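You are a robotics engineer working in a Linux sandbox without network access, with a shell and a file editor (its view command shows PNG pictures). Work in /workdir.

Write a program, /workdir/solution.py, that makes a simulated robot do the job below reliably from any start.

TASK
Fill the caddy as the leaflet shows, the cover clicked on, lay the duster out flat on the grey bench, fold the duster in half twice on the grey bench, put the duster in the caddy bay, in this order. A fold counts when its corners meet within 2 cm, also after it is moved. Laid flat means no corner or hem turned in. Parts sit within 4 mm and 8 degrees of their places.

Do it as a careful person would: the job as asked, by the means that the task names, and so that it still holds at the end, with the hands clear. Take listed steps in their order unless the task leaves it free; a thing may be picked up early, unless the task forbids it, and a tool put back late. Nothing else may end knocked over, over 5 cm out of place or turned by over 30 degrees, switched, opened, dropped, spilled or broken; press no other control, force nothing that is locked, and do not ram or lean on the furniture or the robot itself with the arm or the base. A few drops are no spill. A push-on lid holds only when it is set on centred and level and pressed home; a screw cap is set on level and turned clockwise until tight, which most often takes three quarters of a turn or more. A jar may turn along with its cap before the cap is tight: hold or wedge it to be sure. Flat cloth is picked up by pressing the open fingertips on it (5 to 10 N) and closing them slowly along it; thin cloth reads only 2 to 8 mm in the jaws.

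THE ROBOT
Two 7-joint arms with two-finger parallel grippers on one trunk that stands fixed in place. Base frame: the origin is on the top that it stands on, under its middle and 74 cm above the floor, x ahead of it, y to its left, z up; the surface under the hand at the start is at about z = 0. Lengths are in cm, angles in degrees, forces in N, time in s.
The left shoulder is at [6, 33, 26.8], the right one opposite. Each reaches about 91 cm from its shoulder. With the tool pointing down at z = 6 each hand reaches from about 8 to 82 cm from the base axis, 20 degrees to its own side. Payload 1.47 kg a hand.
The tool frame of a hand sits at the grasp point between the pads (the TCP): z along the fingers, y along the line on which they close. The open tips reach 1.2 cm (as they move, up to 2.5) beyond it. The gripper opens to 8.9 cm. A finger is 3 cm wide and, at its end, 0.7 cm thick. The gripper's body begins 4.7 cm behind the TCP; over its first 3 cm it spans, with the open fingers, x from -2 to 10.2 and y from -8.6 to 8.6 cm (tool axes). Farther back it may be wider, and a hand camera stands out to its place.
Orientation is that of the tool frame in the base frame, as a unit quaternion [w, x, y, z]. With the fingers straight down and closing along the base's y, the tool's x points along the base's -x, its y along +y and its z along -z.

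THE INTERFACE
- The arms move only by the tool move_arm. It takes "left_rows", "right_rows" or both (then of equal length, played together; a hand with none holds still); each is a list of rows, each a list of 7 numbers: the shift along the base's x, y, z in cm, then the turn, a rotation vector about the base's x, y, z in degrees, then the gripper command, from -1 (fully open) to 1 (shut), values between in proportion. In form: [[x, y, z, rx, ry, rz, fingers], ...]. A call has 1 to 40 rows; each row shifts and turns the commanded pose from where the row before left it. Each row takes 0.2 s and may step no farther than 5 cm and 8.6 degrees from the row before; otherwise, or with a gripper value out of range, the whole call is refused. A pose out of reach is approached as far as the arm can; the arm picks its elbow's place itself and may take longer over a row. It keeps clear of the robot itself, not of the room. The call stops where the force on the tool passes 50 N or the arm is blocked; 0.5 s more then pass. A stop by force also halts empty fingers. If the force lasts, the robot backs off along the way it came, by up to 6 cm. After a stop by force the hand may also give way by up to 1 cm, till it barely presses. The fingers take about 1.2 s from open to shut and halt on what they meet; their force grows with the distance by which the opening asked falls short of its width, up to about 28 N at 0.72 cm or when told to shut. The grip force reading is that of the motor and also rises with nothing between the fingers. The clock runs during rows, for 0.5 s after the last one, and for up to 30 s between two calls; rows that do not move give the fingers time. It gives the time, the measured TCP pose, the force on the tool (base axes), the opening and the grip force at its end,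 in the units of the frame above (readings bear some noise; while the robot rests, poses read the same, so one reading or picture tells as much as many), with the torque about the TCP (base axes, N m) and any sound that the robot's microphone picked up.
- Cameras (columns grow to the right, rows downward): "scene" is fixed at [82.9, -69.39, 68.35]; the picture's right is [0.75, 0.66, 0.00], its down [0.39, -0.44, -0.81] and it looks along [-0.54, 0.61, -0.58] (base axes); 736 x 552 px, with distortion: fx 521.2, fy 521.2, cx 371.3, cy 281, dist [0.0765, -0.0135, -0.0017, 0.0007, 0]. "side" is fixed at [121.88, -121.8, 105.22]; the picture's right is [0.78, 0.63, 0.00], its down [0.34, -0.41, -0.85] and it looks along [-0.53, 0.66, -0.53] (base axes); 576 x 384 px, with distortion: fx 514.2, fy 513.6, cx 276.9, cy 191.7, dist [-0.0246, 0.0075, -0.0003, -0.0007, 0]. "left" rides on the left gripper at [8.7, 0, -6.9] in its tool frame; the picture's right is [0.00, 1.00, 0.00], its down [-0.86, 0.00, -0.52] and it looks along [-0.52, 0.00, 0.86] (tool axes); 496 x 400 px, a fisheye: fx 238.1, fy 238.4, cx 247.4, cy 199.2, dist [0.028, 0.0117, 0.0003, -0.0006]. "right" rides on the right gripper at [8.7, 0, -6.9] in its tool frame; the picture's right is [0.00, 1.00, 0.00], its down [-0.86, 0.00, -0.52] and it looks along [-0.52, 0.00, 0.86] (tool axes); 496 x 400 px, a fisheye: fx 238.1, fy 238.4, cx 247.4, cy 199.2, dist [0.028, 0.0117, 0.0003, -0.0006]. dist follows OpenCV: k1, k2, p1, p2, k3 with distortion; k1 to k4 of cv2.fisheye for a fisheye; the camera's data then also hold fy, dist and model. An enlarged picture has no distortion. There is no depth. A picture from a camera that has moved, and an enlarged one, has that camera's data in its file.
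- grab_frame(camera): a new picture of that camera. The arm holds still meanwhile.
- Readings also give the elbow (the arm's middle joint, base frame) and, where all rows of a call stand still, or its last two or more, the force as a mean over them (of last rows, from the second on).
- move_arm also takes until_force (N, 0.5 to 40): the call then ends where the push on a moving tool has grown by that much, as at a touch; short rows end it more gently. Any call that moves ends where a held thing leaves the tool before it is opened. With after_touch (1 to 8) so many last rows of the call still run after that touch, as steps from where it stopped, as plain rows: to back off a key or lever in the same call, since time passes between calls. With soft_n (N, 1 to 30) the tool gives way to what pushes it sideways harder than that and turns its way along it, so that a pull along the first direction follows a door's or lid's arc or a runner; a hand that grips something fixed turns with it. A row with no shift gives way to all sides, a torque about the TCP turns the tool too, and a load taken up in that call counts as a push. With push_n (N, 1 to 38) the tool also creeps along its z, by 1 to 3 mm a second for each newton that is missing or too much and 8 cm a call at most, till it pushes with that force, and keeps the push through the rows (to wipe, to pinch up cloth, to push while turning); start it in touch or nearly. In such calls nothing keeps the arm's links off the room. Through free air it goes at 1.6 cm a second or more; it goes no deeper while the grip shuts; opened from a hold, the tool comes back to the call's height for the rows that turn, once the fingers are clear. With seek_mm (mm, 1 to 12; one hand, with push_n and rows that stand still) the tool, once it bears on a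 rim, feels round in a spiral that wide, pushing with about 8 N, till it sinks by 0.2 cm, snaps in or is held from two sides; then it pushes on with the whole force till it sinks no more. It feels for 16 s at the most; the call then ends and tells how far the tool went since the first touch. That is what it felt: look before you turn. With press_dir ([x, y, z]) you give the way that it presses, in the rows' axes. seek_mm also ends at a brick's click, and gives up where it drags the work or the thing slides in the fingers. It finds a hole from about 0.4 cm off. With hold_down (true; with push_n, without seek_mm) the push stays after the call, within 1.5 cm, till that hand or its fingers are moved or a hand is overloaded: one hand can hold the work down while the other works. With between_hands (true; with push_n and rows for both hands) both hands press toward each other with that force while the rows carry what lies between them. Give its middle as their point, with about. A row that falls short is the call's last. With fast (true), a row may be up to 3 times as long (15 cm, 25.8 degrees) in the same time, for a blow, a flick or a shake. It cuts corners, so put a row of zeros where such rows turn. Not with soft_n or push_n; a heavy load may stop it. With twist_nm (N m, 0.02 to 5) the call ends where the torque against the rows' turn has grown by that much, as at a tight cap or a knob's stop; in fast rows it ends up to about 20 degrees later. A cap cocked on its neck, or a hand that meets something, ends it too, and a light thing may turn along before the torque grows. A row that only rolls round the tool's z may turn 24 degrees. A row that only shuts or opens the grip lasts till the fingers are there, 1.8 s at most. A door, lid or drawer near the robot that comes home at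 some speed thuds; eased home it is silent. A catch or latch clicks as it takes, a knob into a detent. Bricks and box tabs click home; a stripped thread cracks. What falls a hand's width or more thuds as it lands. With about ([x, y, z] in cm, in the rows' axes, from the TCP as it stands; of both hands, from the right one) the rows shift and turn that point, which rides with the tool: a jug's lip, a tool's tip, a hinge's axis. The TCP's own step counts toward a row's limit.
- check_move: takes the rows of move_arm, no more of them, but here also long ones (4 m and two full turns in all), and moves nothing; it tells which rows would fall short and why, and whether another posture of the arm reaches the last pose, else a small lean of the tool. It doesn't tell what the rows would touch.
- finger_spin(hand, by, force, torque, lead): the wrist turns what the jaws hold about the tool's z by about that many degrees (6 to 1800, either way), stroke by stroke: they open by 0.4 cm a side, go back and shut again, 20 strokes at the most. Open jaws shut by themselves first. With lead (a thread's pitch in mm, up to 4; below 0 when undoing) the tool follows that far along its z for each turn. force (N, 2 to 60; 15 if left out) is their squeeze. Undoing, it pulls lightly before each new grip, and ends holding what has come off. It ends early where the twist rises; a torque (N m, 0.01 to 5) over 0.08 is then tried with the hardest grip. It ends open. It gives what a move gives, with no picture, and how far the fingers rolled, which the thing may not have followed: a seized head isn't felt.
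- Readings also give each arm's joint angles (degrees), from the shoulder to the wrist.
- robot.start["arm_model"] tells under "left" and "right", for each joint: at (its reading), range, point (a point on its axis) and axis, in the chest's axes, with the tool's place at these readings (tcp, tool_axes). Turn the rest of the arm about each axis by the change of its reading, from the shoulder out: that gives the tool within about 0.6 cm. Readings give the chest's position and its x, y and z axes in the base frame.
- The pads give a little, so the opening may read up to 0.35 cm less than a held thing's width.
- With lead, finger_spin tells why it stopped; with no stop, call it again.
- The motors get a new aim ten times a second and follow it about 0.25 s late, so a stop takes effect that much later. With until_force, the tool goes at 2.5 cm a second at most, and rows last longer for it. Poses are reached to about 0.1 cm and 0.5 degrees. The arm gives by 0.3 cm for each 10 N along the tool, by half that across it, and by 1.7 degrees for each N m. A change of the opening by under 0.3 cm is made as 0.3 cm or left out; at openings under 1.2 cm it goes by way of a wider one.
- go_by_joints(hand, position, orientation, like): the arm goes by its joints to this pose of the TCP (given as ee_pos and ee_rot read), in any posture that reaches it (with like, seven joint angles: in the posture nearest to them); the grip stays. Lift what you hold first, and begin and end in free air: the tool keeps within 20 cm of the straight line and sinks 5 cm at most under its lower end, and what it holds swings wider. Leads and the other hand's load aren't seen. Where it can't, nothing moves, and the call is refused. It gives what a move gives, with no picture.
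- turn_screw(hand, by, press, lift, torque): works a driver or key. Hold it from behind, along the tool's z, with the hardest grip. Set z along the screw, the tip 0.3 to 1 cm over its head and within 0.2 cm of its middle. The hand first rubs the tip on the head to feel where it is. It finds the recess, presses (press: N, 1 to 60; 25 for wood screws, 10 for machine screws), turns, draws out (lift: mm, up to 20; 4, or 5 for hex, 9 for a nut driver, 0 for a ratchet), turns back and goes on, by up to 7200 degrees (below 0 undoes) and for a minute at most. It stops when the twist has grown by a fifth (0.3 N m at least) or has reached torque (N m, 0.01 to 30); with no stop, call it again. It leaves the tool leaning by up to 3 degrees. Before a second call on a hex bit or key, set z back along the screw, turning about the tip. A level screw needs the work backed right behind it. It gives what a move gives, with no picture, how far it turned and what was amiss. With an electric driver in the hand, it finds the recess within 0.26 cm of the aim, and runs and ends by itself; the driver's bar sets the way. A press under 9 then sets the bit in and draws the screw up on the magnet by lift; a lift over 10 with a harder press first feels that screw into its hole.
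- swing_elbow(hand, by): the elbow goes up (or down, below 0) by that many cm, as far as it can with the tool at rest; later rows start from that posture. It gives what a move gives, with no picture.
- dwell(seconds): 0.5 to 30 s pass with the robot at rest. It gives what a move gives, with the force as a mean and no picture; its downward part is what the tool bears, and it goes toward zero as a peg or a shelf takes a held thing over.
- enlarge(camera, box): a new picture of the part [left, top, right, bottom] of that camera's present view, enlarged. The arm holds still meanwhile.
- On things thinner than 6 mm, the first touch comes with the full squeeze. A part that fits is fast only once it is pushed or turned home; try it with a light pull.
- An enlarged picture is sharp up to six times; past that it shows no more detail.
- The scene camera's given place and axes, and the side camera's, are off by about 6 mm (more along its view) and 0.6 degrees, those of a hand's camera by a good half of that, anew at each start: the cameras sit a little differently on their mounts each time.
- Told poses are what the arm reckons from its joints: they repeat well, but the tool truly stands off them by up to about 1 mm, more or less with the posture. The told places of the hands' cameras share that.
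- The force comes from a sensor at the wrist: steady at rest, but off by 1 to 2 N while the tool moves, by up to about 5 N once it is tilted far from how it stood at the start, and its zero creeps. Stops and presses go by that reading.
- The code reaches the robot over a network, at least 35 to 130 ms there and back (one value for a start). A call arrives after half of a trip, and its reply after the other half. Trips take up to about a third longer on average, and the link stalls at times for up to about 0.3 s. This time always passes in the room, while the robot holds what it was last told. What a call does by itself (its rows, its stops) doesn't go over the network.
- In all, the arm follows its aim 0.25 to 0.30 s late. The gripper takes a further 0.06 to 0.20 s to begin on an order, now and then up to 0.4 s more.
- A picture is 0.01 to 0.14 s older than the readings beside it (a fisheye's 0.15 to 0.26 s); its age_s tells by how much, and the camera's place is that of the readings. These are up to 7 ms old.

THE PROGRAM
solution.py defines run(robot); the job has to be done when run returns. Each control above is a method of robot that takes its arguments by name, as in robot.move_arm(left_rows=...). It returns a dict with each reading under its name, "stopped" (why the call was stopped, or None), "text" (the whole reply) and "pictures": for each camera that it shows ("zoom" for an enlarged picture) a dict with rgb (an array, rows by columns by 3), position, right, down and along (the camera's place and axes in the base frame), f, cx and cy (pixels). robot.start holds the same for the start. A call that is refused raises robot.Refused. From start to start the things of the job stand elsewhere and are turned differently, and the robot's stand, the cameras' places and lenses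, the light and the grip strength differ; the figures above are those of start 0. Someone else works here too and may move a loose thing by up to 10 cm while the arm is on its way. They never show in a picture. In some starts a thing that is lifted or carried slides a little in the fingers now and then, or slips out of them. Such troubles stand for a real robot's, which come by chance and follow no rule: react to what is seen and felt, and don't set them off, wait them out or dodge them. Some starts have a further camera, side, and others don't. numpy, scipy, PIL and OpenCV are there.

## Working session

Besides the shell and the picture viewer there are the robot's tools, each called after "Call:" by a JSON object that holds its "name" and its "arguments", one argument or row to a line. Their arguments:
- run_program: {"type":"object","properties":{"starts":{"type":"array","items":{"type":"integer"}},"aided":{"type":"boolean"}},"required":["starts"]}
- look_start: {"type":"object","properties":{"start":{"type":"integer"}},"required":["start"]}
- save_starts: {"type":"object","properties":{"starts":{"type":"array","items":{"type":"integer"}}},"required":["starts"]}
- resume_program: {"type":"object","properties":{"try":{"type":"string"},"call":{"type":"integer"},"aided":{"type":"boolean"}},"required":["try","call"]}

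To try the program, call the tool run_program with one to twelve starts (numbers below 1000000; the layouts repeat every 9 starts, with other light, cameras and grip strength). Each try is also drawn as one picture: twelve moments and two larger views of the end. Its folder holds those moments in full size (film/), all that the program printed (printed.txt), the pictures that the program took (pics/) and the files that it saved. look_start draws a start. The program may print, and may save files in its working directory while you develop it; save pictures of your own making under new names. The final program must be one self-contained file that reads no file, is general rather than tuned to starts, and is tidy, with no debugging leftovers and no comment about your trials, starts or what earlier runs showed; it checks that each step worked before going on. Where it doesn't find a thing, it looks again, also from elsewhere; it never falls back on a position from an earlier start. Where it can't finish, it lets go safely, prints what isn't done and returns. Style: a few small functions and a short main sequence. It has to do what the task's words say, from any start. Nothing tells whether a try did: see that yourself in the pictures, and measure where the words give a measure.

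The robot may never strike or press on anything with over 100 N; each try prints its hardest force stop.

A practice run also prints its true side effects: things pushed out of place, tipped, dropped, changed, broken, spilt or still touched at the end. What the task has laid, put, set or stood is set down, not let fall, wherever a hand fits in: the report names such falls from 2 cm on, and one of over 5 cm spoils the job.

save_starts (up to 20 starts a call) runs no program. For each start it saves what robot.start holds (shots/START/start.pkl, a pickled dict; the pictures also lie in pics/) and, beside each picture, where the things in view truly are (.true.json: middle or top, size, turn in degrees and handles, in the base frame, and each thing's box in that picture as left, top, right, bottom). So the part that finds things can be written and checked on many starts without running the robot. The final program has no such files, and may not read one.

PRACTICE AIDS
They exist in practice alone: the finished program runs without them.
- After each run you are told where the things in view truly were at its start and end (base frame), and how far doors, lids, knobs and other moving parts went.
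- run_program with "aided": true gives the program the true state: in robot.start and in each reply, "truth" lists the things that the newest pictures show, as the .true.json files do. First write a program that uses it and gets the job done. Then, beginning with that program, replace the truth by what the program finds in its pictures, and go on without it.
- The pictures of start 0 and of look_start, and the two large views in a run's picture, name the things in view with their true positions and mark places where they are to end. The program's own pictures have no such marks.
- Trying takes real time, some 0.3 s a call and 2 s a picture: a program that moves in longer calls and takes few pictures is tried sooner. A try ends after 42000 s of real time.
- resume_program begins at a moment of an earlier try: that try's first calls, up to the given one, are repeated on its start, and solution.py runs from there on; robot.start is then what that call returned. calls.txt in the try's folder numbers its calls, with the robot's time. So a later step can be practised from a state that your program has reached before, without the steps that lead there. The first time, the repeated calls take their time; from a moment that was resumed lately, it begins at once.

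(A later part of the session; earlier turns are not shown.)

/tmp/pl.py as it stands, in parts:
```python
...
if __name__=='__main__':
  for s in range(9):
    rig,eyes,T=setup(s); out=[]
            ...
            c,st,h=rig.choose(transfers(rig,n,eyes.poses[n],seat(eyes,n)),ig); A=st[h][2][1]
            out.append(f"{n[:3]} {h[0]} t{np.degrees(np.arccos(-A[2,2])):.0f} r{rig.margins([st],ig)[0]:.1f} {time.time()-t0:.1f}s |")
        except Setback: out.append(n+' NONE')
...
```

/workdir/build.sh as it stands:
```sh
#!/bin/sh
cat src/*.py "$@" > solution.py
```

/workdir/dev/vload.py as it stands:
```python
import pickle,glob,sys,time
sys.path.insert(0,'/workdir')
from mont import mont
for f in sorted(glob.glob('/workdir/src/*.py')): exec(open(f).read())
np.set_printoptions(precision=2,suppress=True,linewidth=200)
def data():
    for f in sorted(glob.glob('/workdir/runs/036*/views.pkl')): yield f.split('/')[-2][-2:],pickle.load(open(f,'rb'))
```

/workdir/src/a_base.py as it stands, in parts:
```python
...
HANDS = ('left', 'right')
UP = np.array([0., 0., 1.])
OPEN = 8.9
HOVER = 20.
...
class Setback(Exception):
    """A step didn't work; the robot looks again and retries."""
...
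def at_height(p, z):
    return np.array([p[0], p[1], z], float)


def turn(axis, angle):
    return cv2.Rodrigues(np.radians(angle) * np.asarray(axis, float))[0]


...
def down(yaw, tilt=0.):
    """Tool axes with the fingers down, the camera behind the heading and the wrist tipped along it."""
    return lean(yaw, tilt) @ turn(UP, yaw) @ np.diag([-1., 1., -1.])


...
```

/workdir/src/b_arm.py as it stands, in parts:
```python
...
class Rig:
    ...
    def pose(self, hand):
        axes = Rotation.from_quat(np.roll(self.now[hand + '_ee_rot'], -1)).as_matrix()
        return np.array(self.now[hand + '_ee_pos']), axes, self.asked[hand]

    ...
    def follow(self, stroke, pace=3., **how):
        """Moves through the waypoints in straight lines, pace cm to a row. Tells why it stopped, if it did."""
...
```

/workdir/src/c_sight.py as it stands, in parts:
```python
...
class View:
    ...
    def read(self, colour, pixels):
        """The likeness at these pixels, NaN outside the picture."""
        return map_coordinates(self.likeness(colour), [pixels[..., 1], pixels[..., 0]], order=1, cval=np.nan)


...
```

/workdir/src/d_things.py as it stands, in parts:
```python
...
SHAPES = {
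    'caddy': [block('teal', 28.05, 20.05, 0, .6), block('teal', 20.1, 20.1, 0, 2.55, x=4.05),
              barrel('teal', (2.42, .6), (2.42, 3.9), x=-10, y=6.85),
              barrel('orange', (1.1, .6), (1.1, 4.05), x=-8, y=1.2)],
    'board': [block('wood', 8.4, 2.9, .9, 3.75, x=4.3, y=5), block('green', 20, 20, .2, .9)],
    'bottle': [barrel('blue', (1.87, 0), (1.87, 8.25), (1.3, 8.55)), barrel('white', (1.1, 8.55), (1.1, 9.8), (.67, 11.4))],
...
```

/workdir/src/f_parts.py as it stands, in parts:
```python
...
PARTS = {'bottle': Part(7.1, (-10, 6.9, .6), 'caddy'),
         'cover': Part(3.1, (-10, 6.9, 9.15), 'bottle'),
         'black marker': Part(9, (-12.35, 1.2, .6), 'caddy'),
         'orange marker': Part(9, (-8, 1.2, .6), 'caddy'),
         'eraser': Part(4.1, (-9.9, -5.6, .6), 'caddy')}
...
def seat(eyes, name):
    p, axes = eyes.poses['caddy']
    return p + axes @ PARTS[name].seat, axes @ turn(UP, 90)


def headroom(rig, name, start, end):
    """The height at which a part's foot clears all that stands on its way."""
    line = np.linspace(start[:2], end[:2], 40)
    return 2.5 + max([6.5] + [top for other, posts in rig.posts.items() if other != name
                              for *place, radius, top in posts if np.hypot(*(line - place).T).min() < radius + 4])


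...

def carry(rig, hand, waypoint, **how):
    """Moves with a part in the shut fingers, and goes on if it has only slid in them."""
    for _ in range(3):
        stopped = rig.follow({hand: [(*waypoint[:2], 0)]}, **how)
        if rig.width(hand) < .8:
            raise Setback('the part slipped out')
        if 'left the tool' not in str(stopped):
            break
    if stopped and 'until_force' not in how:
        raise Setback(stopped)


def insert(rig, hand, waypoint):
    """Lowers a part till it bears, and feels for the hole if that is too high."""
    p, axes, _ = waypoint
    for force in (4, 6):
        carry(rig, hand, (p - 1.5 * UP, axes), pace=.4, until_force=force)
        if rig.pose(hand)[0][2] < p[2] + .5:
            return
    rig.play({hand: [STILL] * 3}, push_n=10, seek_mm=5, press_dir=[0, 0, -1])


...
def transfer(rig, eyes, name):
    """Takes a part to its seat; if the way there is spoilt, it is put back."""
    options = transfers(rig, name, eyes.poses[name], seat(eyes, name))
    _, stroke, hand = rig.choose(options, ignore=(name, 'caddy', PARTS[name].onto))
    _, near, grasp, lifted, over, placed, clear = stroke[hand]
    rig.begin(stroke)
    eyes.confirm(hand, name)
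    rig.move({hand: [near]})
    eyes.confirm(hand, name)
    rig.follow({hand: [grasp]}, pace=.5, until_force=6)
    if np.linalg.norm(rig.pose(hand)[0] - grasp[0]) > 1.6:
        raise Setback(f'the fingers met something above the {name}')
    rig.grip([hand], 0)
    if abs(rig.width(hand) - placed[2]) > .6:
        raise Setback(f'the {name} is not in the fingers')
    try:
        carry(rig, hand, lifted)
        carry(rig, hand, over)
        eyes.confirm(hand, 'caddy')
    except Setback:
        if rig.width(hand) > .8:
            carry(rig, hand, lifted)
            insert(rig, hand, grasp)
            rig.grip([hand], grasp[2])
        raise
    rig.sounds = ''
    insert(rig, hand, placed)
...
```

```bash
cd /workdir && python - <<'E'
s=open('src/f_parts.py').read()
old=s[s.index("def headroom("):s.index("def carry(")]
new='''def passes(rig, name, feet):
    """Whether a part whose foot takes this way clears all that stands about."""
    way = np.concatenate([np.linspace(*leg, 40) for leg in zip(feet, feet[1:])])
    posts = np.array([post for other, posts in rig.posts.items() if other != name for post in posts])
    aside = np.linalg.norm(way[:, None, :2] - posts[:, :2], axis=2) - posts[:, 2]
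    reach = np.ptp(SHAPES[name][0].points[:, :2]) / 2 + .8
    return not ((aside < reach) & (way[:, 2:] < posts[:, 3] + .5)).any()


def transfers(rig, name, pose, goal):
    """The strokes that could take a part, standing or lying, to its seat."""
    upright, boxy = pose[1][2, 2] > .9, name == 'eraser'
    grip = PARTS[name].grip * UP if upright else SHAPES[name][0].middle
    start, end = pose[0] + pose[1] @ grip, goal[0] + grip
    lifted = at_height(start, pose[0][2] + 4 + grip[2])
    for yaw, tilt, level in product(range(0, 360, 90 if boxy else 15),
                                    (-35, -20, 0, 20, 35) if upright else (-45, -32, 0, 32, 45), (9, 15)):
        first, height = pose[1] @ down(yaw, tilt), max(level + grip[2], lifted[2])
        if first[2, 2] > -.5 or abs(first[2, 1]) > .35:
            continue
        back = first[:, 2] / first[2, 2]
        high, over = lifted + (height - lifted[2]) * back, at_height(end, height)
        if not passes(rig, name, [lifted - grip, high - grip, over - grip]):
            continue
        width = round(np.ptp(SHAPES[name][0].points @ down(yaw)[:, 1]), 1)
        opening = min(width + 2.5, OPEN)
        pick = [(start + rise * back, first, opening) for rise in (max(HOVER - start[2], 9), 5.5, 0)]
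        for hand, spin in product(HANDS, range(0, 360, 180 if boxy else 30)):
            last = goal[1] @ turn(UP, spin) @ down(yaw, tilt)
            swing = np.arccos(np.clip((np.trace(last @ first.T) - 1) / 2, -1, 1))
            path = pick + [(lifted, first, width), (high, first, width), (over, last, width), (end, last, width),
                           (end - 6 * last[:, 2], last, opening)]
            if swing < 3:
                yield abs(tilt) / 25 + swing / 3 + level / 20 + width, {hand: path}, hand


'''
s=s.replace(old,new)
s=s.replace("_, near, grasp, lifted, over, placed, clear = stroke[hand]","_, near, grasp, lifted, high, over, placed, clear = stroke[hand]")
s=s.replace("""def carry(rig, hand, waypoint, **how):
    \"\"\"Moves with a part in the shut fingers, and goes on if it has only slid in them.\"\"\"
    for _ in range(3):
        stopped = rig.follow({hand: [(*waypoint[:2], 0)]}, **how)
        if rig.width(hand) < .8:
            raise Setback('the part slipped out')
        if 'left the tool' not in str(stopped):
            break
    if stopped and 'until_force' not in how:
        raise Setback(stopped)
""","""def carry(rig, hand, path, **how):
    \"\"\"Moves with a part in the shut fingers, and goes on if it has only slid in them.\"\"\"
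    for p, axes, _ in path:
        for _ in range(3):
            stopped = rig.follow({hand: [(p, axes, 0)]}, **how)
            if rig.width(hand) < .8:
                raise Setback('the part slipped out')
            if 'left the tool' not in str(stopped):
                break
        if stopped and 'until_force' not in how:
            raise Setback(stopped)
""")
s=s.replace("carry(rig, hand, (p - 1.5 * UP, axes), pace","carry(rig, hand, [(p - 1.5 * UP, axes, 0)], pace")
s=s.replace("""        carry(rig, hand, lifted)
        carry(rig, hand, over)
""","""        carry(rig, hand, [lifted, high, over])
""")
s=s.replace("            carry(rig, hand, lifted)\n","            carry(rig, hand, [high, lifted])\n")
open('src/f_parts.py','w').write(s)
E
sed -i 's/out.append(f"{n\[:3\]} {h\[0\]}/out.append(f"{n[:3]} {h[0]} z{st[h][4][0][2]-PARTS[n].grip:.0f}/' /tmp/pl.py; python /tmp/pl.py
```

```text
0 bot r z15 t20 r2.6 1.1s | cov r z15 t0 r4.5 0.5s | bla l z9 t0 r1.8 1.3s | ora l z15 t20 r1.2 4.0s | era r z9 t0 r1.2 0.2s |
1 bot r z15 t20 r2.2 1.6s | cov r z15 t0 r3.7 0.5s | bla l z9 t0 r1.8 1.2s | ora l z15 t20 r1.2 3.3s | era l z9 t20 r3.3 0.2s |
2 bottle NONE cov l z15 t35 r0.5 3.8s | bla l z9 t0 r2.4 0.5s | ora l z15 t0 r1.3 1.7s | era l z9 t20 r3.5 0.2s |
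3 bot l z15 t0 r0.4 4.2s | cov r z15 t35 r0.9 3.8s | bla l z9 t0 r2.6 0.7s | ora l z15 t0 r1.4 1.4s | era l z9 t20 r3.7 0.2s |
4 bot r z15 t20 r2.2 1.9s | cov r z15 t0 r3.1 0.5s | bla l z9 t0 r1.9 0.9s | ora l z15 t20 r1.2 3.1s | era l z9 t20 r3.6 0.2s |
5 bot r z15 t20 r2.2 1.4s | cov r z15 t0 r3.8 0.4s | bla l z9 t0 r2.0 0.9s | ora l z15 t20 r1.2 3.2s | era l z9 t20 r3.7 0.2s |
6 bot r z15 t20 r2.1 1.7s | cov r z15 t0 r3.5 0.5s | bla l z9 t0 r2.0 0.9s | ora l z15 t20 r1.2 3.1s | era l z9 t20 r3.7 0.2s |
7 bot r z15 t20 r3.0 0.9s | cov r z15 t0 r4.4 0.4s | bla l z9 t0 r1.8 1.1s | ora l z15 t20 r1.2 3.4s | era l z9 t20 r2.3 0.2s |
8 bot r z15 t35 r2.6 1.9s | cov r z15 t20 r3.9 0.9s | bla l z9 t20 r2.2 2.9s | ora l z15 t20 r1.2 3.1s | era l z9 t20 r3.6 0.2s |
```

```bash
cd /workdir && for p in "26, -66, 48" "16, -68, 48"; do sed -i "s/'right': ((.*), -90)}/'right': (($p), -90)}/" src/a_base.py; grep PARK src/a_base.py; sed -i 's/for s in range(9)/for s in (0,2,3)/' /tmp/pl.py; python /tmp/pl.py; done
```

```text
PARK = {'left': ((50, 48, 45), 90), 'right': ((26, -66, 48), -90)}
0 bot r z15 t20 r2.6 1.1s | cov r z15 t0 r4.5 0.5s | bla l z9 t0 r1.8 1.3s | ora l z15 t20 r1.2 4.0s | era r z9 t0 r1.2 0.2s |
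2 bot l z15 t0 r0.2 3.9s | cov l z15 t35 r0.5 4.2s | bla l z9 t0 r2.4 0.5s | ora l z15 t0 r1.4 1.5s | era l z9 t20 r3.5 0.2s |
3 bot l z15 t0 r0.4 4.5s | cov l z15 t20 r0.3 4.0s | bla l z9 t0 r2.6 0.8s | ora l z15 t0 r1.4 1.6s | era l z9 t20 r3.7 0.2s |
PARK = {'left': ((50, 48, 45), 90), 'right': ((16, -68, 48), -90)}
0 bot r z15 t20 r2.6 1.2s | cov r z15 t0 r4.5 0.5s | bla l z9 t0 r1.8 1.3s | ora l z15 t20 r1.2 4.3s | era r z9 t0 r1.2 0.2s |
2 bot l z15 t20 r0.8 4.1s | cov l z15 t35 r0.5 4.2s | bla l z9 t0 r2.4 0.5s | ora l z15 t0 r1.4 1.5s | era l z9 t20 r3.5 0.2s |
3 bot l z15 t0 r0.4 4.1s | cov l z15 t20 r1.2 4.0s | bla l z9 t0 r2.6 0.7s | ora l z15 t0 r1.4 1.4s | era l z9 t20 r3.7 0.2s |
```

```bash
cd /workdir && sed -i "s/'right': ((.*), -90)}/'right': ((16, -68, 48), 180)}/" src/a_base.py && ./build.sh dev/spy.py && grep END runs/037*/log.txt
```

```text
runs/037_start27/log.txt:[333 #165] END real 392
runs/037_start29/log.txt:[513 #262] END real 564
runs/037_start30/log.txt:[415 #220] END real 459
```

Call:
{"name": "run_program", "arguments": {
  "starts": [38,39,31,32,35,28]
}}

```text
start 38: the program ran to its end; ended at 455 s after 229 calls; force stops 0; side effects: none; picture: runs/039_start38/film.png
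truly, at the start (base frame, cm): pump bottle middle [6.8, -17.0, 6.6], turned 52.0 degrees; slim black marker middle [14.2, -7.5, 6.9], turned 52.0 degrees; slim orange marker middle [10.8, -11.9, 6.9], turned 52.0 degrees; red eraser middle [20.2, -16.1, 2.5], turned 52.0 degrees; pump cover middle [14.0, -23.9, 2.6], turned 52.0 degrees; duster middle [28.5, 10.9, 2.0], its own corners [[37.9, 8.1, 0.3], [30.5, 1.3, 0.4], [17.4, 13.6, 0.3], [36.1, 20.4, 0.6]], 29% lying open; grey bench top [14.6, 18.0, 0.0], turned -135.0 degrees; caddy bay top [61.2, 29.3, 0.6], turned 45.0 degrees; cleaning caddy middle [58.4, 26.4, 2.0], turned 45.0 degrees; small parts board middle [13.8, -16.1, 1.9], turned 52.0 degrees
truly, at the end (base frame, cm): pump bottle middle [46.7, 24.3, 6.3], turned 63.0 degrees; slim black marker middle [49.0, 18.7, 6.2], turned 87.0 degrees; slim orange marker middle [52.0, 21.8, 6.2], turned 55.0 degrees; red eraser middle [55.4, 15.6, 2.2], turned -45.0 degrees; pump cover middle [46.7, 24.3, 10.8], turned 53.0 degrees; duster middle [28.5, 10.9, 2.0], its own corners [[37.9, 8.1, 0.3], [30.5, 1.3, 0.4], [17.4, 13.6, 0.3], [36.1, 20.4, 0.6]], 29% lying open; grey bench top [14.6, 18.0, 0.0], turned -135.0 degrees; caddy bay top [61.3, 29.4, 0.6], turned 45.0 degrees; cleaning caddy middle [58.5, 26.6, 2.0], turned 45.0 degrees
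Setback (finding the caddy and the board): it found no way there; nothing moved
Setback (placing the bottle): the caddy has moved

start 39: the program ran to its end; ended at 451 s after 218 calls; force stops 0; side effects: none; picture: runs/039_start39/film.png
truly, at the start (base frame, cm): pump bottle middle [8.9, -11.6, 6.6], turned 19.0 degrees; slim black marker middle [20.2, -7.6, 6.9], turned 19.0 degrees; slim orange marker middle [15.0, -9.4, 6.9], turned 19.0 degrees; red eraser middle [20.7, -18.1, 2.5], turned 19.0 degrees; pump cover middle [11.2, -21.4, 2.6], turned 19.0 degrees; duster middle [28.4, 10.9, 2.0], its own corners [[37.9, 8.1, 0.3], [30.5, 1.3, 0.4], [17.4, 13.6, 0.3], [36.1, 20.4, 0.6]], 29% lying open; grey bench top [14.6, 18.0, 0.0], turned -135.0 degrees; caddy bay top [61.2, 29.3, 0.6], turned 45.0 degrees; cleaning caddy middle [58.4, 26.5, 2.0], turned 45.0 degrees; small parts board middle [15.2, -14.7, 1.9], turned 19.0 degrees
truly, at the end (base frame, cm): pump bottle middle [46.9, 23.6, 6.3], turned 7.0 degrees; slim black marker middle [49.3, 18.1, 6.2], turned -48.0 degrees; slim orange marker middle [52.3, 21.2, 6.2], turned 2.0 degrees; red eraser middle [55.8, 15.1, 2.2], turned -44.0 degrees; pump cover middle [46.9, 23.6, 10.8], turned 140.0 degrees; duster middle [28.4, 10.9, 2.0], its own corners [[37.9, 8.1, 0.3], [30.5, 1.3, 0.4], [17.4, 13.6, 0.3], [36.1, 20.4, 0.6]], 29% lying open; grey bench top [14.6, 18.0, 0.0], turned -135.0 degrees; caddy bay top [61.4, 29.1, 0.6], turned 46.0 degrees; cleaning caddy middle [58.6, 26.2, 2.0], turned 46.0 degrees
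Setback (placing the cover): the cover has moved
Setback (placing the cover): no safe way for the arms
Setback (placing the cover): the cover has moved
Setback (placing the eraser): the part slipped out

start 31: the program ran to its end; ended at 341 s after 190 calls; force stops 0; side effects: none; picture: runs/039_start31/film.png
truly, at the start (base frame, cm): pump bottle middle [30.5, -35.4, 6.6], turned 86.0 degrees; slim black marker middle [31.3, -23.5, 6.9], turned 86.0 degrees; slim orange marker middle [30.9, -28.9, 6.9], turned 86.0 degrees; red eraser middle [41.1, -27.1, 2.5], turned 86.0 degrees; pump cover middle [40.4, -37.1, 2.6], turned 86.0 degrees; duster middle [27.4, 2.8, 2.0], its own corners [[36.1, 7.5, 0.3], [35.7, -2.5, 0.4], [17.6, -3.1, 0.3], [26.1, 14.9, 0.6]], 29% lying open; grey bench top [12.6, -2.0, 0.0], turned -90.0 degrees; caddy bay top [37.6, 39.0, 0.6], turned 90.0 degrees; small parts board middle [35.8, -30.8, 1.9], turned 86.0 degrees; cleaning caddy middle [37.6, 35.0, 2.0], turned 90.0 degrees
truly, at the end (base frame, cm): pump bottle middle [30.8, 25.2, 6.3], turned 87.0 degrees; slim black marker middle [36.4, 22.8, 6.2], turned 80.0 degrees; slim orange marker middle [36.5, 27.2, 6.2], turned 93.0 degrees; red eraser middle [43.3, 25.3, 2.2], turned 0.0 degrees; pump cover middle [30.8, 25.2, 10.8], turned 90.0 degrees; duster middle [27.4, 2.8, 2.0], its own corners [[36.1, 7.5, 0.3], [35.7, -2.5, 0.4], [17.6, -3.1, 0.3], [26.1, 14.9, 0.6]], 29% lying open; grey bench top [12.6, -2.0, 0.0], turned -90.0 degrees; caddy bay top [37.7, 39.2, 0.6], turned 90.0 degrees; cleaning caddy middle [37.7, 35.2, 2.0], turned 90.0 degrees
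Setback (placing the cover): the cover has moved

start 32: the program ran to its end; ended at 327 s after 174 calls; force stops 0; side effects: none; picture: runs/039_start32/film.png
truly, at the start (base frame, cm): pump bottle middle [32.1, -33.4, 6.6], turned 84.0 degrees; slim black marker middle [33.4, -21.5, 6.9], turned 84.0 degrees; slim orange marker middle [32.8, -26.9, 6.9], turned 84.0 degrees; red eraser middle [43.0, -25.5, 2.5], turned 84.0 degrees; pump cover middle [41.9, -35.4, 2.6], turned 84.0 degrees; duster middle [27.4, 2.8, 2.0], its own corners [[36.1, 7.5, 0.3], [35.7, -2.5, 0.4], [17.6, -3.1, 0.3], [26.1, 14.9, 0.6]], 29% lying open; grey bench top [12.6, -2.0, 0.0], turned -90.0 degrees; caddy bay top [37.6, 39.0, 0.6], turned 90.0 degrees; small parts board middle [37.6, -29.0, 1.9], turned 84.0 degrees; cleaning caddy middle [37.6, 35.0, 2.0], turned 90.0 degrees
truly, at the end (base frame, cm): pump bottle middle [30.5, 25.3, 6.3], turned 109.0 degrees; slim black marker middle [36.1, 23.0, 6.2], turned 78.0 degrees; slim orange marker middle [36.1, 27.2, 6.2], turned 83.0 degrees; red eraser middle [42.9, 25.2, 2.2], turned -1.0 degrees; pump cover middle [30.4, 25.4, 10.9], turned 87.0 degrees; duster middle [27.4, 2.8, 2.0], its own corners [[36.1, 7.5, 0.3], [35.7, -2.5, 0.4], [17.6, -3.1, 0.3], [26.1, 14.9, 0.6]], 29% lying open; grey bench top [12.6, -2.0, 0.0], turned -90.0 degrees; caddy bay top [37.4, 39.2, 0.6], turned 89.0 degrees; cleaning caddy middle [37.4, 35.2, 2.0], turned 89.0 degrees

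start 35: the program ran to its end; ended at 423 s after 226 calls; force stops 0; side effects: none; picture: runs/039_start35/film.png
truly, at the start (base frame, cm): pump bottle middle [30.0, -21.3, 6.6], turned 84.0 degrees; slim black marker middle [31.3, -9.4, 6.9], turned 84.0 degrees; slim orange marker middle [30.7, -14.8, 6.9], turned 84.0 degrees; red eraser middle [40.9, -13.4, 2.5], turned 84.0 degrees; pump cover middle [39.8, -23.4, 2.6], turned 84.0 degrees; duster middle [27.4, 12.8, 2.0], its own corners [[36.1, 17.5, 0.3], [35.7, 7.5, 0.4], [17.6, 6.9, 0.3], [26.1, 24.9, 0.6]], 29% lying open; grey bench top [12.6, 8.0, 0.0], turned -90.0 degrees; caddy bay top [37.6, 49.0, 0.6], turned 90.0 degrees; small parts board middle [35.5, -16.9, 1.9], turned 84.0 degrees; cleaning caddy middle [37.6, 45.0, 2.0], turned 90.0 degrees
truly, at the end (base frame, cm): pump bottle middle [31.1, 35.4, 6.3], turned 80.0 degrees; slim black marker middle [36.6, 33.1, 6.2], turned -5.0 degrees; slim orange marker middle [36.6, 37.4, 6.2], turned 91.0 degrees; red eraser middle [43.4, 35.4, 2.2], turned 0.0 degrees; pump cover middle [31.1, 35.4, 10.8], turned 71.0 degrees; duster middle [27.4, 12.8, 2.0], its own corners [[36.1, 17.5, 0.3], [35.7, 7.5, 0.4], [17.6, 6.9, 0.3], [26.1, 24.9, 0.6]], 29% lying open; grey bench top [12.6, 8.0, 0.0], turned -90.0 degrees; caddy bay top [37.8, 49.4, 0.6], turned 90.0 degrees; cleaning caddy middle [37.8, 45.4, 2.0], turned 90.0 degrees
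Setback (finding the caddy and the board): it found no way there; nothing moved
Setback (finding the caddy and the board): it found no way there; nothing moved

start 28: the program ran to its end; ended at 1115 s after 581 calls; force stops 0; side effects: none; picture: runs/039_start28/film.png
truly, at the start (base frame, cm): pump bottle middle [30.6, -30.1, 6.6], turned 98.0 degrees; slim black marker middle [28.9, -18.2, 6.9], turned 98.0 degrees; slim orange marker middle [29.7, -23.7, 6.9], turned 98.0 degrees; red eraser middle [39.3, -19.8, 2.5], turned 98.0 degrees; pump cover middle [40.6, -29.8, 2.6], turned 98.0 degrees; duster middle [27.4, 2.8, 2.0], its own corners [[36.1, 7.5, 0.3], [35.7, -2.5, 0.4], [17.6, -3.1, 0.3], [26.1, 14.9, 0.6]], 29% lying open; grey bench top [12.6, -2.0, 0.0], turned -90.0 degrees; caddy bay top [37.6, 39.0, 0.6], turned 90.0 degrees; small parts board middle [34.8, -24.5, 1.9], turned 98.0 degrees; cleaning caddy middle [37.6, 35.0, 2.0], turned 90.0 degrees
truly, at the end (base frame, cm): pump bottle middle [14.7, 27.9, 1.9], turned 8.0 degrees; slim black marker middle [28.6, -18.4, 6.9], turned 82.0 degrees; slim orange marker middle [32.9, -24.4, 1.6], turned -175.0 degrees; red eraser middle [38.9, -20.0, 2.5], turned 100.0 degrees; pump cover middle [30.3, 26.7, 2.3], turned 104.0 degrees; duster middle [27.4, 2.8, 2.0], its own corners [[36.1, 7.5, 0.3], [35.7, -2.5, 0.4], [17.6, -3.1, 0.3], [26.1, 14.9, 0.6]], 29% lying open; grey bench top [12.6, -2.0, 0.0], turned -90.0 degrees; caddy bay top [37.9, 40.5, 0.6], turned 88.0 degrees; small parts board middle [34.5, -24.6, 1.9], turned 98.0 degrees; board eraser middle [68.0, 64.6, 25.9], turned 0.0 degrees
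Setback (placing the bottle): the part slipped out
Setback (placing the bottle): no safe way for the arms
Setback (placing the bottle): no safe way for the arms
Setback (placing the bottle): no safe way for the arms
Setback (placing the bottle): no safe way for the arms
Setback (placing the bottle): no safe way for the arms
Not done: placing the bottle
Setback (placing the cover): the cover is not in the fingers
Setback (placing the cover): no safe way for the arms
Setback (placing the cover): the cover is not in the fingers
Setback (placing the cover): the cover is not in the fingers
Setback (placing the cover): the cover is not in the fingers
Not done: placing the cover
Setback (placing the black marker): the caddy has moved
Setback (placing the black marker): the caddy has moved
Setback (placing the black marker): the caddy has moved
Setback (placing the black marker): the caddy has moved
Setback (placing the black marker): the caddy has moved
Setback (placing the black marker): the caddy has moved
Not done: placing the black marker
Setback (placing the orange marker): the caddy has moved
Setback (placing the orange marker): the caddy has moved
Setback (placing the orange marker): the caddy has moved
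Setback (placing the orange marker): the caddy has moved
Setback (placing the orange marker): the part slipped out
Setback (placing the orange marker): the fingers met something above the orange marker
Not done: placing the orange marker
Setback (placing the eraser): the caddy has moved
Setback (placing the eraser): the caddy has moved
Setback (placing the eraser): the caddy has moved
Setback (placing the eraser): the caddy has moved
Setback (placing the eraser): the caddy has moved
Setback (placing the eraser): the caddy has moved
Not done: placing the eraser
```

```bash
cd /workdir; grep -E "END|PRINT|REFUSED|reach|heard|left the" runs/039*/log.txt | cut -c10-250
```

```text
start28/log.txt:[108 #60]   move_arm {} r [30.95 24.97 22.09] F[ 0.2 -0.2  0.3] w0.0 stopped in row 20 (right hand): the held thing left the tool
start28/log.txt:[112 #60] PRINT Setback (placing the bottle): the part slipped out
start28/log.txt:[132 #68] PRINT Setback (placing the bottle): no safe way for the arms
start28/log.txt:[236 #113] PRINT Setback (placing the bottle): no safe way for the arms
start28/log.txt:[248 #117] PRINT Setback (placing the bottle): no safe way for the arms
start28/log.txt:[259 #121] PRINT Setback (placing the bottle): no safe way for the arms
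start28/log.txt:[273 #125] PRINT Setback (placing the bottle): no safe way for the arms
start28/log.txt:[273 #125] PRINT Not done: placing the bottle
start28/log.txt:[352 #168] PRINT Setback (placing the cover): the cover is not in the fingers
start28/log.txt:[366 #176] PRINT Setback (placing the cover): no safe way for the arms
start28/log.txt:[387 #187] PRINT Setback (placing the cover): the cover is not in the fingers
start28/log.txt:[397 #194] REFUSED go_by_joints {'hand': 'right', 'position': [38.2, 21.2, 30.9], 'orientation': [-0.0, 1.0, -0.3, -0.1], 'like': [55.4, 35.9, 0.0, 53.9, 10.0, 91.0, 85.5]} it found no way there; nothing moved
start28/log.txt:[431 #209] PRINT Setback (placing the cover): the cover is not in the fingers
start28/log.txt:[457 #224] PRINT Setback (placing the cover): the cover is not in the fingers
start28/log.txt:[461 #227] PRINT Not done: placing the cover
start28/log.txt:[488 #242] PRINT Setback (placing the black marker): the caddy has moved
start28/log.txt:[526 #263] PRINT Setback (placing the black marker): the caddy has moved
start28/log.txt:[566 #285] PRINT Setback (placing the black marker): the caddy has moved
start28/log.txt:[601 #306] PRINT Setback (placing the black marker): the caddy has moved
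start28/log.txt:[646 #329] PRINT Setback (placing the black marker): the caddy has moved
start28/log.txt:[686 #350] PRINT Setback (placing the black marker): the caddy has moved
start28/log.txt:[687 #351] PRINT Not done: placing the black marker
start28/log.txt:[715 #365] PRINT Setback (placing the orange marker): the caddy has moved
start28/log.txt:[759 #387] PRINT Setback (placing the orange marker): the caddy has moved
start28/log.txt:[802 #408] PRINT Setback (placing the orange marker): the caddy has moved
start28/log.txt:[842 #430] PRINT Setback (placing the orange marker): the caddy has moved
start28/log.txt:[875 #448]   move_arm {} r [ 30.41 -24.64  18.09] F[ 0.4 -0.1  0.3] w0.0 stopped in row 18 (right hand): the held thing left the tool heard: thud
start28/log.txt:[880 #448] PRINT Setback (placing the orange marker): the part slipped out
start28/log.txt:[902 #459] PRINT Setback (placing the orange marker): the fingers met something above the orange marker
start28/log.txt:[904 #460] PRINT Not done: placing the orange marker
start28/log.txt:[929 #475] PRINT Setback (placing the eraser): the caddy has moved
start28/log.txt:[966 #496] PRINT Setback (placing the eraser): the caddy has moved
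start28/log.txt:[1001 #517] PRINT Setback (placing the eraser): the caddy has moved
start28/log.txt:[1036 #538] PRINT Setback (placing the eraser): the caddy has moved
start28/log.txt:[1073 #559] PRINT Setback (placing the eraser): the caddy has moved
start28/log.txt:[1113 #580] PRINT Setback (placing the eraser): the caddy has moved
start28/log.txt:[1115 #581] PRINT Not done: placing the eraser
start28/log.txt:[1115 #581] END real 1440
start31/log.txt:[148 #80] PRINT Setback (placing the cover): the cover has moved
start31/log.txt:[193 #105]   move_arm {'push_n': 26, 'soft_n': 2, 'press_dir': [0, 0, -1]} r [30.75 25.14 11.8 ] F[ 0.  -1.3 24.7] w2.81  heard: snap
start31/log.txt:[341 #190] END real 416
start32/log.txt:[176 #93]   move_arm {'push_n': 32, 'soft_n': 2, 'press_dir': [0, 0, -1]} r [30.44 25.27 11.44] F[-1.1 -2.5 31.5] w2.88  head pan, tilt: [-3.7, 70.6] heard: snap
start32/log.txt:[178 #94]   move_arm {} r [30.42 25.3  11.56] F[-0.2  0.  -0.2] w5.41  head pan, tilt: [-3.7, 70.6] heard: pop
start32/log.txt:[327 #174] END real 391
start35/log.txt:[69 #41] REFUSED go_by_joints {'hand': 'left', 'position': [27.9, -21.3, 30.9], 'orientation': [0.1, -0.3, 1.0, 0.0], 'like': [72.0, 24.4, 0.0, 71.6, -9.8, 86.2, -77.1]} it found no way there; nothing moved
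start35/log.txt:[69 #41] PRINT Setback (finding the caddy and the board): it found no way there; nothing moved
start35/log.txt:[123 #72] REFUSED go_by_joints {'hand': 'left', 'position': [27.8, -21.2, 30.9], 'orientation': [0.1, -0.3, 1.0, 0.0], 'like': [72.1, 23.9, 0.0, 72.3, -9.8, 86.0, -77.0]} it found no way there; nothing moved
start35/log.txt:[123 #72] PRINT Setback (finding the caddy and the board): it found no way there; nothing moved
start35/log.txt:[291 #152]   move_arm {'push_n': 20, 'soft_n': 2, 'press_dir': [0, 0, -1]} r [30.97 35.32 12.02] F[-3.4 -2.  20.2] w2.88  heard: snap
start35/log.txt:[423 #226] END real 508
start38/log.txt:[77 #41] REFUSED go_by_joints {'hand': 'left', 'position': [15.2, -15.8, 32.2], 'orientation': [-0.1, 0.0, 1.0, 0.0], 'like': [74.7, 5.4, 0.0, 95.0, 9.7, 82.4, -106.8]} it found no way there; nothing moved
start38/log.txt:[77 #41] PRINT Setback (finding the caddy and the board): it found no way there; nothing moved
start38/log.txt:[156 #82] REFUSED go_by_joints {'hand': 'left', 'position': [15.1, -16.1, 32.2], 'orientation': [-0.1, 0.0, 1.0, 0.0], 'like': [74.9, 5.9, 0.0, 94.3, 9.7, 82.5, -106.6]} it found no way there; nothing moved
start38/log.txt:[173 #90] REFUSED go_by_joints {'hand': 'left', 'position': [15.1, -16.1, 32.2], 'orientation': [-0.1, 0.0, 1.0, 0.0], 'like': [74.9, 5.9, 0.0, 94.3, 9.7, 82.5, -106.6]} it found no way there; nothing moved
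start38/log.txt:[226 #114] PRINT Setback (placing the bottle): the caddy has moved
start38/log.txt:[227 #116] REFUSED go_by_joints {'hand': 'left', 'position': [15.7, -16.9, 30.9], 'orientation': [-0.0, 1.0, -0.0, -0.1], 'like': [74.5, 7.8, 0.0, 94.1, 9.8, 80.9, 72.7]} it found no way there; nothing moved
start38/log.txt:[325 #157]   move_arm {'push_n': 20, 'soft_n': 2, 'press_dir': [0, 0, -1]} l [46.51 24.25 12.01] F[-1.5 -0.6 19.3] w2.85  heard: snap
start38/log.txt:[455 #229] END real 557
start39/log.txt:[167 #80] PRINT Setback (placing the cover): the cover has moved
start39/log.txt:[176 #86] PRINT Setback (placing the cover): no safe way for the arms
start39/log.txt:[223 #106] PRINT Setback (placing the cover): the cover has moved
start39/log.txt:[276 #130]   move_arm {'push_n': 10, 'seek_mm': 5, 'press_dir': [0, 0, -1]} l [46.55 24.21 12.01] F[-0.1  0.3  0.5] w2.83 stopped in row 3 (left hand): it sank and bears again, or is the left tool went since the first touch: 
start39/log.txt:[383 #190]   move_arm {'until_force': 4} l [55.47 15.52  7.9 ] F[ 0.4  0.6 -0.8] w0.0 stopped in row 14 (left hand): the held thing left the tool; head pan, tilt: [-43.1, 67.9]
start39/log.txt:[386 #190] PRINT Setback (placing the eraser): the part slipped out
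start39/log.txt:[451 #218] END real 550
```

```bash
cd /workdir && grep -E "fit|PRINT|chose" runs/039_start38/log.txt | cut -c1-150 | sed -n 1,16p; echo; sed -n '/#7[0-9]\]/,/#130\]/p' runs/039_start39/log.txt | cut -c1-170; echo; grep -E "#(8[5-9]|9[0-9])\]" runs/039_start32/log.txt | cut -c1-200; echo;  sed -n '/#60\]/,/#125\]/p' runs/039_start28/log.txt | grep -E "bottle" | cut -c1-170; grep -h "fit 1 \['caddy" runs/039*/log.txt | awk '{printf "%s ", $NF}'
```

```text
[65 #34] fit 6 ['caddy'] [-0.1   0.17 -0.  ] 0.73
[77 #41] PRINT Setback (finding the caddy and the board): it found no way there; nothing moved
[136 #71] fit 6 ['caddy'] [-0.09 -0.1  -0.  ] 0.75
[194 #99] chose 5.26 ['left'] room [1.01]
[203 #102] fit 1 ['bottle'] [-0.05 -0.01  0.  ] 0.94
[205 #104] fit 1 ['bottle'] [ 0.02 -0.05  0.  ] 0.81
[216 #110] fit 1 ['caddy'] [-0.01 -0.05  0.  ] 0.38
[226 #114] PRINT Setback (placing the bottle): the caddy has moved
[239 #121] chose 5.44 ['left'] room [0.96]
[248 #124] fit 1 ['bottle'] [-0.06 -0.06  0.  ] 0.94
[250 #126] fit 1 ['bottle'] [-0.1  -0.04  0.  ] 0.83
[261 #132] fit 1 ['caddy'] [ 0.01 -0.06  0.  ] 0.52
[281 #141] fit 2 ['caddy'] [ 0.    0.04 -0.  ] 0.66
[281 #141] fit 2 ['bottle'] [ 0.04 -0.18 -0.03] 0.66
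[281 #141] chose 5.07 ['left'] room [0.47]
[292 #144] fit 1 ['cover'] [-0.03  0.01  0.  ] 0.96

[148 #70]   go_by_joints {} l [47.47 14.02 32.52] F[0.3 0.  0.1] w6.24  head pan, tilt: [-43.1, 67.9]
[150 #71]   move_arm {} l [47.46 14.03 32.49] F[0.4 0.4 0. ] w8.89  head pan, tilt: [-43.1, 67.9]
[152 #73]   go_by_joints {} l [47.47 29.3  32.44] F[-0.1 -0.1  0.1] w8.89  head pan, tilt: [-43.1, 67.9]
[156 #74] fit 2 ['caddy'] [ 0.05 -0.    0.  ] 0.75
[156 #74] fit 2 ['bottle'] [-0.06 -0.18  0.08] 0.69
[156 #74] chose 4.51 ['left'] room [1.4]
[156 #75]   go_by_joints {} l [40.68  1.03 26.68] F[-0.3  0.   0.4] w8.89  head pan, tilt: [-43.1, 67.9]
[162 #76]   go_by_joints {} l [ 15.65 -17.55  19.93] F[0.  0.1 0.4] w8.89  head pan, tilt: [-43.1, 67.9]
[164 #77]   move_arm {} l [ 15.72 -17.59  20.  ] F[-0.1  0.   0.2] w5.41  head pan, tilt: [-43.1, 67.9]
[166 #78] fit 1 ['cover'] [-0.06 -0.06  0.  ] 0.90
[166 #79]   move_arm {} l [ 12.84 -20.07   9.36] F[0.1 0.1 0.3] w5.41  head pan, tilt: [-43.1, 67.9]
[167 #80] fit 1 ['cover'] [-1.38  0.2   0.  ] 0.40
[167 #80] PRINT Setback (placing the cover): the cover has moved
[167 #81]   move_arm {} l [ 12.81 -19.98  19.97] F[-0.3  0.2 -0.1] w5.41  head pan, tilt: [-43.1, 67.9]
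[169 #82]   go_by_joints {} l [ 20.47 -15.56  30.85] F[ 0.2 -0.3 -0.1] w5.41  head pan, tilt: [-43.1, 67.9]
[170 #83]   move_arm {} l [ 20.49 -15.55  30.93] F[-0.2  0.2 -0.2] w8.89  head pan, tilt: [-43.1, 67.9]
[172 #85]   go_by_joints {} l [ 18.39 -10.27  30.  ] F[-0.2  0.2  0.2] w8.89  head pan, tilt: [-43.1, 67.9]
[176 #86] find cover [ 16.49 -13.22   0.79] yaw 98 up 1.00 1.00
[176 #86] find black marker [20.2  -7.57  1.22] yaw 115 up 1.00 0.75
[176 #86] find orange marker [15.02 -9.41  1.27] yaw 150 up 1.00 0.86
[176 #86] find eraser [ 20.92 -18.     1.12] yaw 20 up 0.99 0.61
[176 #86] PRINT Setback (placing the cover): no safe way for the arms
[176 #87]   go_by_joints {} l [46.66  9.48 37.77] F[-0.2  0.   0. ] w8.89  head pan, tilt: [-43.1, 67.9]
[183 #88]   go_by_joints {} l [49.98 47.86 45.02] F[ 0.1 -0.1 -0.1] w8.89  head pan, tilt: [-43.1, 67.9]
[186 #89]   go_by_joints {} r [ 38.3  -47.61  42.55] F[ 0.  -0.1  0.1] w8.89  head pan, tilt: [-43.1, 67.9]
[188 #90]   go_by_joints {} r [ 36.38 -18.4   36.87] F[-0.1 -0.2  0. ] w8.89  head pan, tilt: [-43.1, 67.9]
[190 #91]   go_by_joints {} r [14.   -2.61 30.91] F[0.  0.1 0.1] w8.89  head pan, tilt: [-43.1, 67.9]
[193 #93]   go_by_joints {} l [49.99 47.99 45.01] F[0.1 0.2 0.2] w8.89  head pan, tilt: [-43.1, 67.9]
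[195 #94]   go_by_joints {} r [ 27.15 -10.28  30.94] F[ 0.1 -0.1  0. ] w8.89  head pan, tilt: [-43.1, 67.9]
[198 #95] find cover [ 18.39 -12.9    1.41] yaw 127 up 1.00 0.66
[198 #95] find black marker [20.15 -7.59  1.01] yaw -47 up 1.00 0.80
[198 #95] find orange marker [15.   -9.41  1.18] yaw -21 up 1.00 0.79
[198 #95] find eraser [ 20.67 -18.01   0.75] yaw 20 up 1.00 0.72
[198 #96]   go_by_joints {} r [ 39.5  -41.24  39.81] F[-0.1  0.   0.2] w8.89  head pan, tilt: [-43.1, 67.9]
[202 #97]   go_by_joints {} r [ 16.11 -67.97  47.91] F[ 0.  -0.1  0.1] w8.89  head pan, tilt: [-43.1, 67.9]
[205 #98]   go_by_joints {} l [ 23.98 -14.55  30.89] F[-0.2  0.3 -0.1] w8.89  head pan, tilt: [-43.1, 67.9]
[209 #100]   go_by_joints {} l [ 16.49 -14.52  32.26] F[ 0.2  0.6 -0.1] w8.89  head pan, tilt: [-43.1, 67.9]
[214 #101] find cover [ 16.46 -13.24   0.74] yaw 72 up 1.00 1.00
[214 #101] find black marker [20.22 -7.59  1.21] yaw 4 up 1.00 0.76
[214 #101] find orange marker [15.   -9.42  1.2 ] yaw -4 up 1.00 0.81
[214 #101] find eraser [ 20.7  -18.04   0.87] yaw -161 up 1.00 0.66
[214 #101] chose 4.73 ['left'] room [0.39]
[214 #102]   go_by_joints {} l [ 16.47 -13.22  19.97] F[ 0.   0.2 -0.3] w8.89  head pan, tilt: [-43.1, 67.9]
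[220 #103]   move_arm {} l [ 16.43 -13.23  19.97] F[ 0.   0.1 -0.2] w5.41  head pan, tilt: [-43.1, 67.9]
[221 #104] fit 1 ['cover'] [ 0.01 -0.03  0.  ] 0.75
[221 #105]   move_arm {} l [ 16.51 -13.24   9.36] F[ 0.1  0.5 -0.3] w5.41  head pan, tilt: [-43.1, 67.9]
[223 #106] fit 1 ['cover'] [ 0.   -0.01  0.  ] 0.38
[223 #106] PRINT Setback (placing the cover): the cover has moved
[223 #107]   move_arm {} l [ 16.45 -13.19  20.02] F[ 0.3  0.1 -0.5] w5.41  head pan, tilt: [-43.1, 67.9]
[224 #108]   go_by_joints {} l [ 25.25 -13.17  30.9 ] F[ 0.1  0.3 -0.4] w5.41  head pan, tilt: [-43.1, 67.9]
[230 #109]   move_arm {} l [ 25.25 -13.17  30.91] F[ 0.1  0.3 -0.4] w8.89  head pan, tilt: [-43.1, 67.9]
[231 #111]   go_by_joints {} l [12.02 -5.54 30.95] F[-0.3 -0.1 -0.1] w8.89  head pan, tilt: [-43.1, 67.9]
[236 #112] find cover [ 16.46 -13.26   0.74] yaw 103 up 1.00 0.80
[236 #112] find black marker [20.18 -7.59  1.14] yaw 150 up 1.00 0.86
[236 #112] find orange marker [14.96 -9.42  1.17] yaw 149 up 1.00 0.82
[236 #112] find eraser [ 20.68 -18.05   0.79] yaw -161 up 1.00 0.73
[236 #113]   go_by_joints {} l [19.57 -6.91 30.85] F[-0.1  0.2 -0.3] w8.89  head pan, tilt: [-43.1, 67.9]
[245 #115]   go_by_joints {} l [ 16.48 -14.6   32.22] F[ 0.2  0.3 -0.5] w8.89  head pan, tilt: [-43.1, 67.9]
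[250 #116] find cover [ 16.47 -13.26   0.72] yaw -41 up 1.00 1.00
[250 #116] find black marker [20.23 -7.59  1.18] yaw -127 up 1.00 0.72
[250 #116] find orange marker [14.99 -9.43  1.19] yaw -129 up 1.00 0.80
[250 #116] find eraser [ 20.68 -18.07   0.78] yaw 19 up 1.00 0.73
[250 #116] chose 4.60 ['left'] room [0.11]
[250 #117]   go_by_joints {} l [ 16.43 -13.27  20.01] F[ 0.   0.4 -0.5] w8.89  head pan, tilt: [-43.1, 67.9]
[257 #118]   move_arm {} l [ 16.44 -13.27  20.01] F[ 0.2  0.2 -0.3] w5.41  head pan, tilt: [-43.1, 67.9]
[258 #119] fit 1 ['cover'] [ 0.01 -0.04  0.  ] 0.87
[258 #120]   move_arm {} l [ 16.49 -13.28   9.35] F[0.  0.4 0.1] w5.41  head pan, tilt: [-43.1, 67.9]
[260 #121] fit 1 ['cover'] [-0.01 -0.1   0.  ] 0.62
[260 #122]   move_arm {'until_force': 6} l [ 16.53 -13.23   3.78] F[-0.1  0.4 -0.4] w5.41  head pan, tilt: [-43.1, 67.9]
[263 #123]   move_arm {} l [ 16.5  -13.26   3.78] F[-0.1  0.1  0. ] w2.83  head pan, tilt: [-43.1, 67.9]
[264 #124]   move_arm {} l [ 16.45 -13.24   7.92] F[-0.2  0.4 -0.4] w2.83  head pan, tilt: [-43.1, 67.9]
[265 #125]   move_arm {} l [ 16.48 -13.25  18.04] F[ 0.1  0.2 -0.2] w2.83  head pan, tilt: [-43.1, 67.9]
[267 #126]   move_arm {} l [46.57 24.4  18.01] F[-0.1  0.1 -0.4] w2.83  head pan, tilt: [-43.1, 67.9]
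[271 #127] fit 1 ['caddy'] [ 0.02 -0.12  0.  ] 0.64
[271 #128]   move_arm {'until_force': 4} l [46.57 24.3  13.36] F[-0.4  0.5  0.4] w2.83 stopped in row 15 (left hand): the force on the tool changed head pan, tilt: [-43.1
[275 #129]   move_arm {'until_force': 6} l [46.68 24.3  13.4 ] F[-0.3  0.1  0.1] w2.83 stopped in row 3 (left hand): the force on the tool changed  head pan, tilt: [-43.1
[276 #130]   move_arm {'push_n': 10, 'seek_mm': 5, 'press_dir': [0, 0, -1]} l [46.55 24.21 12.01] F[-0.1  0.3  0.5] w2.83 stopped in row 3 (left hand): it sank and bears 

[158 #85]   move_arm {} r [ 41.95 -35.51   7.98] F[-0.2 -0.6 -0.5] w2.88  head pan, tilt: [-3.7, 70.6]
[159 #86]   move_arm {} r [ 41.93 -35.39  18.16] F[-0.4 -0.3 -0.7] w2.88  head pan, tilt: [-3.7, 70.6]
[161 #87]   move_arm {} r [30.5  25.07 18.13] F[ 0.  -0.5 -0.3] w2.88  head pan, tilt: [-3.7, 70.6]
[166 #88] fit 1 ['caddy'] [ 0.24  0.02 -0.  ] 0.67
[166 #89]   move_arm {'until_force': 4} r [30.36 25.14 12.48] F[0.9 0.2 0.9] w2.88 stopped in row 17 (right hand): the force on the tool change head pan, tilt: [-3.7, 70.6]
[170 #90]   move_arm {'push_n': 14, 'soft_n': 2, 'press_dir': [0, 0, -1]} r [30.44 25.26 12.44] F[ 0.4 -2.  14.6] w2.88  head pan, tilt: [-3.7, 70.6]
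[172 #91]   move_arm {'push_n': 20, 'soft_n': 2, 'press_dir': [0, 0, -1]} r [30.47 25.27 12.42] F[-0.4 -3.3 20.8] w2.88  head pan, tilt: [-3.7, 70.6]
[174 #92]   move_arm {'push_n': 26, 'soft_n': 2, 'press_dir': [0, 0, -1]} r [30.41 25.29 11.54] F[-0.3 -0.7 22.1] w2.88  head pan, tilt: [-3.7, 70.6]
[176 #93]   move_arm {'push_n': 32, 'soft_n': 2, 'press_dir': [0, 0, -1]} r [30.44 25.27 11.44] F[-1.1 -2.5 31.5] w2.88  head pan, tilt: [-3.7, 70.6] heard: snap
[178 #94]   move_arm {} r [30.42 25.3  11.56] F[-0.2  0.  -0.2] w5.41  head pan, tilt: [-3.7, 70.6] heard: pop
[181 #95]   move_arm {} r [30.15 24.35 15.67] F[-0.4 -0.5 -0.5] w5.41  head pan, tilt: [-3.7, 70.6]
[182 #96]   move_arm {} r [30.17 24.41 19.96] F[-0.4 -0.5 -0.6] w5.41  head pan, tilt: [-3.7, 70.6]
[183 #97]   go_by_joints {} r [ 57.62 -36.24  35.59] F[-0.5 -0.2 -0.4] w5.41  head pan, tilt: [-3.7, 70.6]
[187 #98]   go_by_joints {} r [ 15.99 -67.95  47.98] F[ 0.2 -0.5 -0.3] w5.41  head pan, tilt: [-3.7, 70.6]
[190 #99]   go_by_joints {} l [43.66 31.48 32.44] F[-0.5  0.1 -0.4] w8.9  head pan, tilt: [-3.7, 70.6]

[112 #60] PRINT Setback (placing the bottle): the part slipped out
[132 #68] find bottle [15.82 22.3   2.08] yaw -82 up -0.00 0.74
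[132 #68] PRINT Setback (placing the bottle): no safe way for the arms
[149 #74] find bottle None None 0.00
[158 #78] find bottle None None 0.00
[172 #82] find bottle None None 0.00
[180 #86] find bottle None None 0.00
[187 #90] find bottle None None 0.00
[198 #94] find bottle None None 0.00
[207 #98] find bottle [22.93 18.94  7.66] yaw -75 up -0.00 0.24
[214 #102] find bottle None None 0.00
[224 #106] find bottle None None 0.00
[227 #109] find bottle None None 0.00
[236 #113] find bottle [15.53 22.22  1.92] yaw -83 up -0.00 0.69
[236 #113] PRINT Setback (placing the bottle): no safe way for the arms
[248 #117] find bottle [15.54 22.35  1.75] yaw -84 up -0.00 0.76
[248 #117] PRINT Setback (placing the bottle): no safe way for the arms
[259 #121] find bottle [15.52 22.32  1.63] yaw -84 up -0.00 0.79
[259 #121] PRINT Setback (placing the bottle): no safe way for the arms
[273 #125] find bottle [15.53 22.41  1.78] yaw -71 up -0.00 0.73
0.63 0.49 0.59 0.85 0.79 0.73 0.78 0.83 0.74 0.80 0.77 0.80 0.76 0.49 0.49 0.84 0.49 0.49 0.64 0.63 0.67 0.61 0.43 0.58 0.67 0.66 0.67 0.43 0.57 0.74 0.85 0.64 0.44 0.38 0.52 0.60 0.82 0.65 0.44 0.59 0.64 0.82 0.67 0.43 0.55 
```

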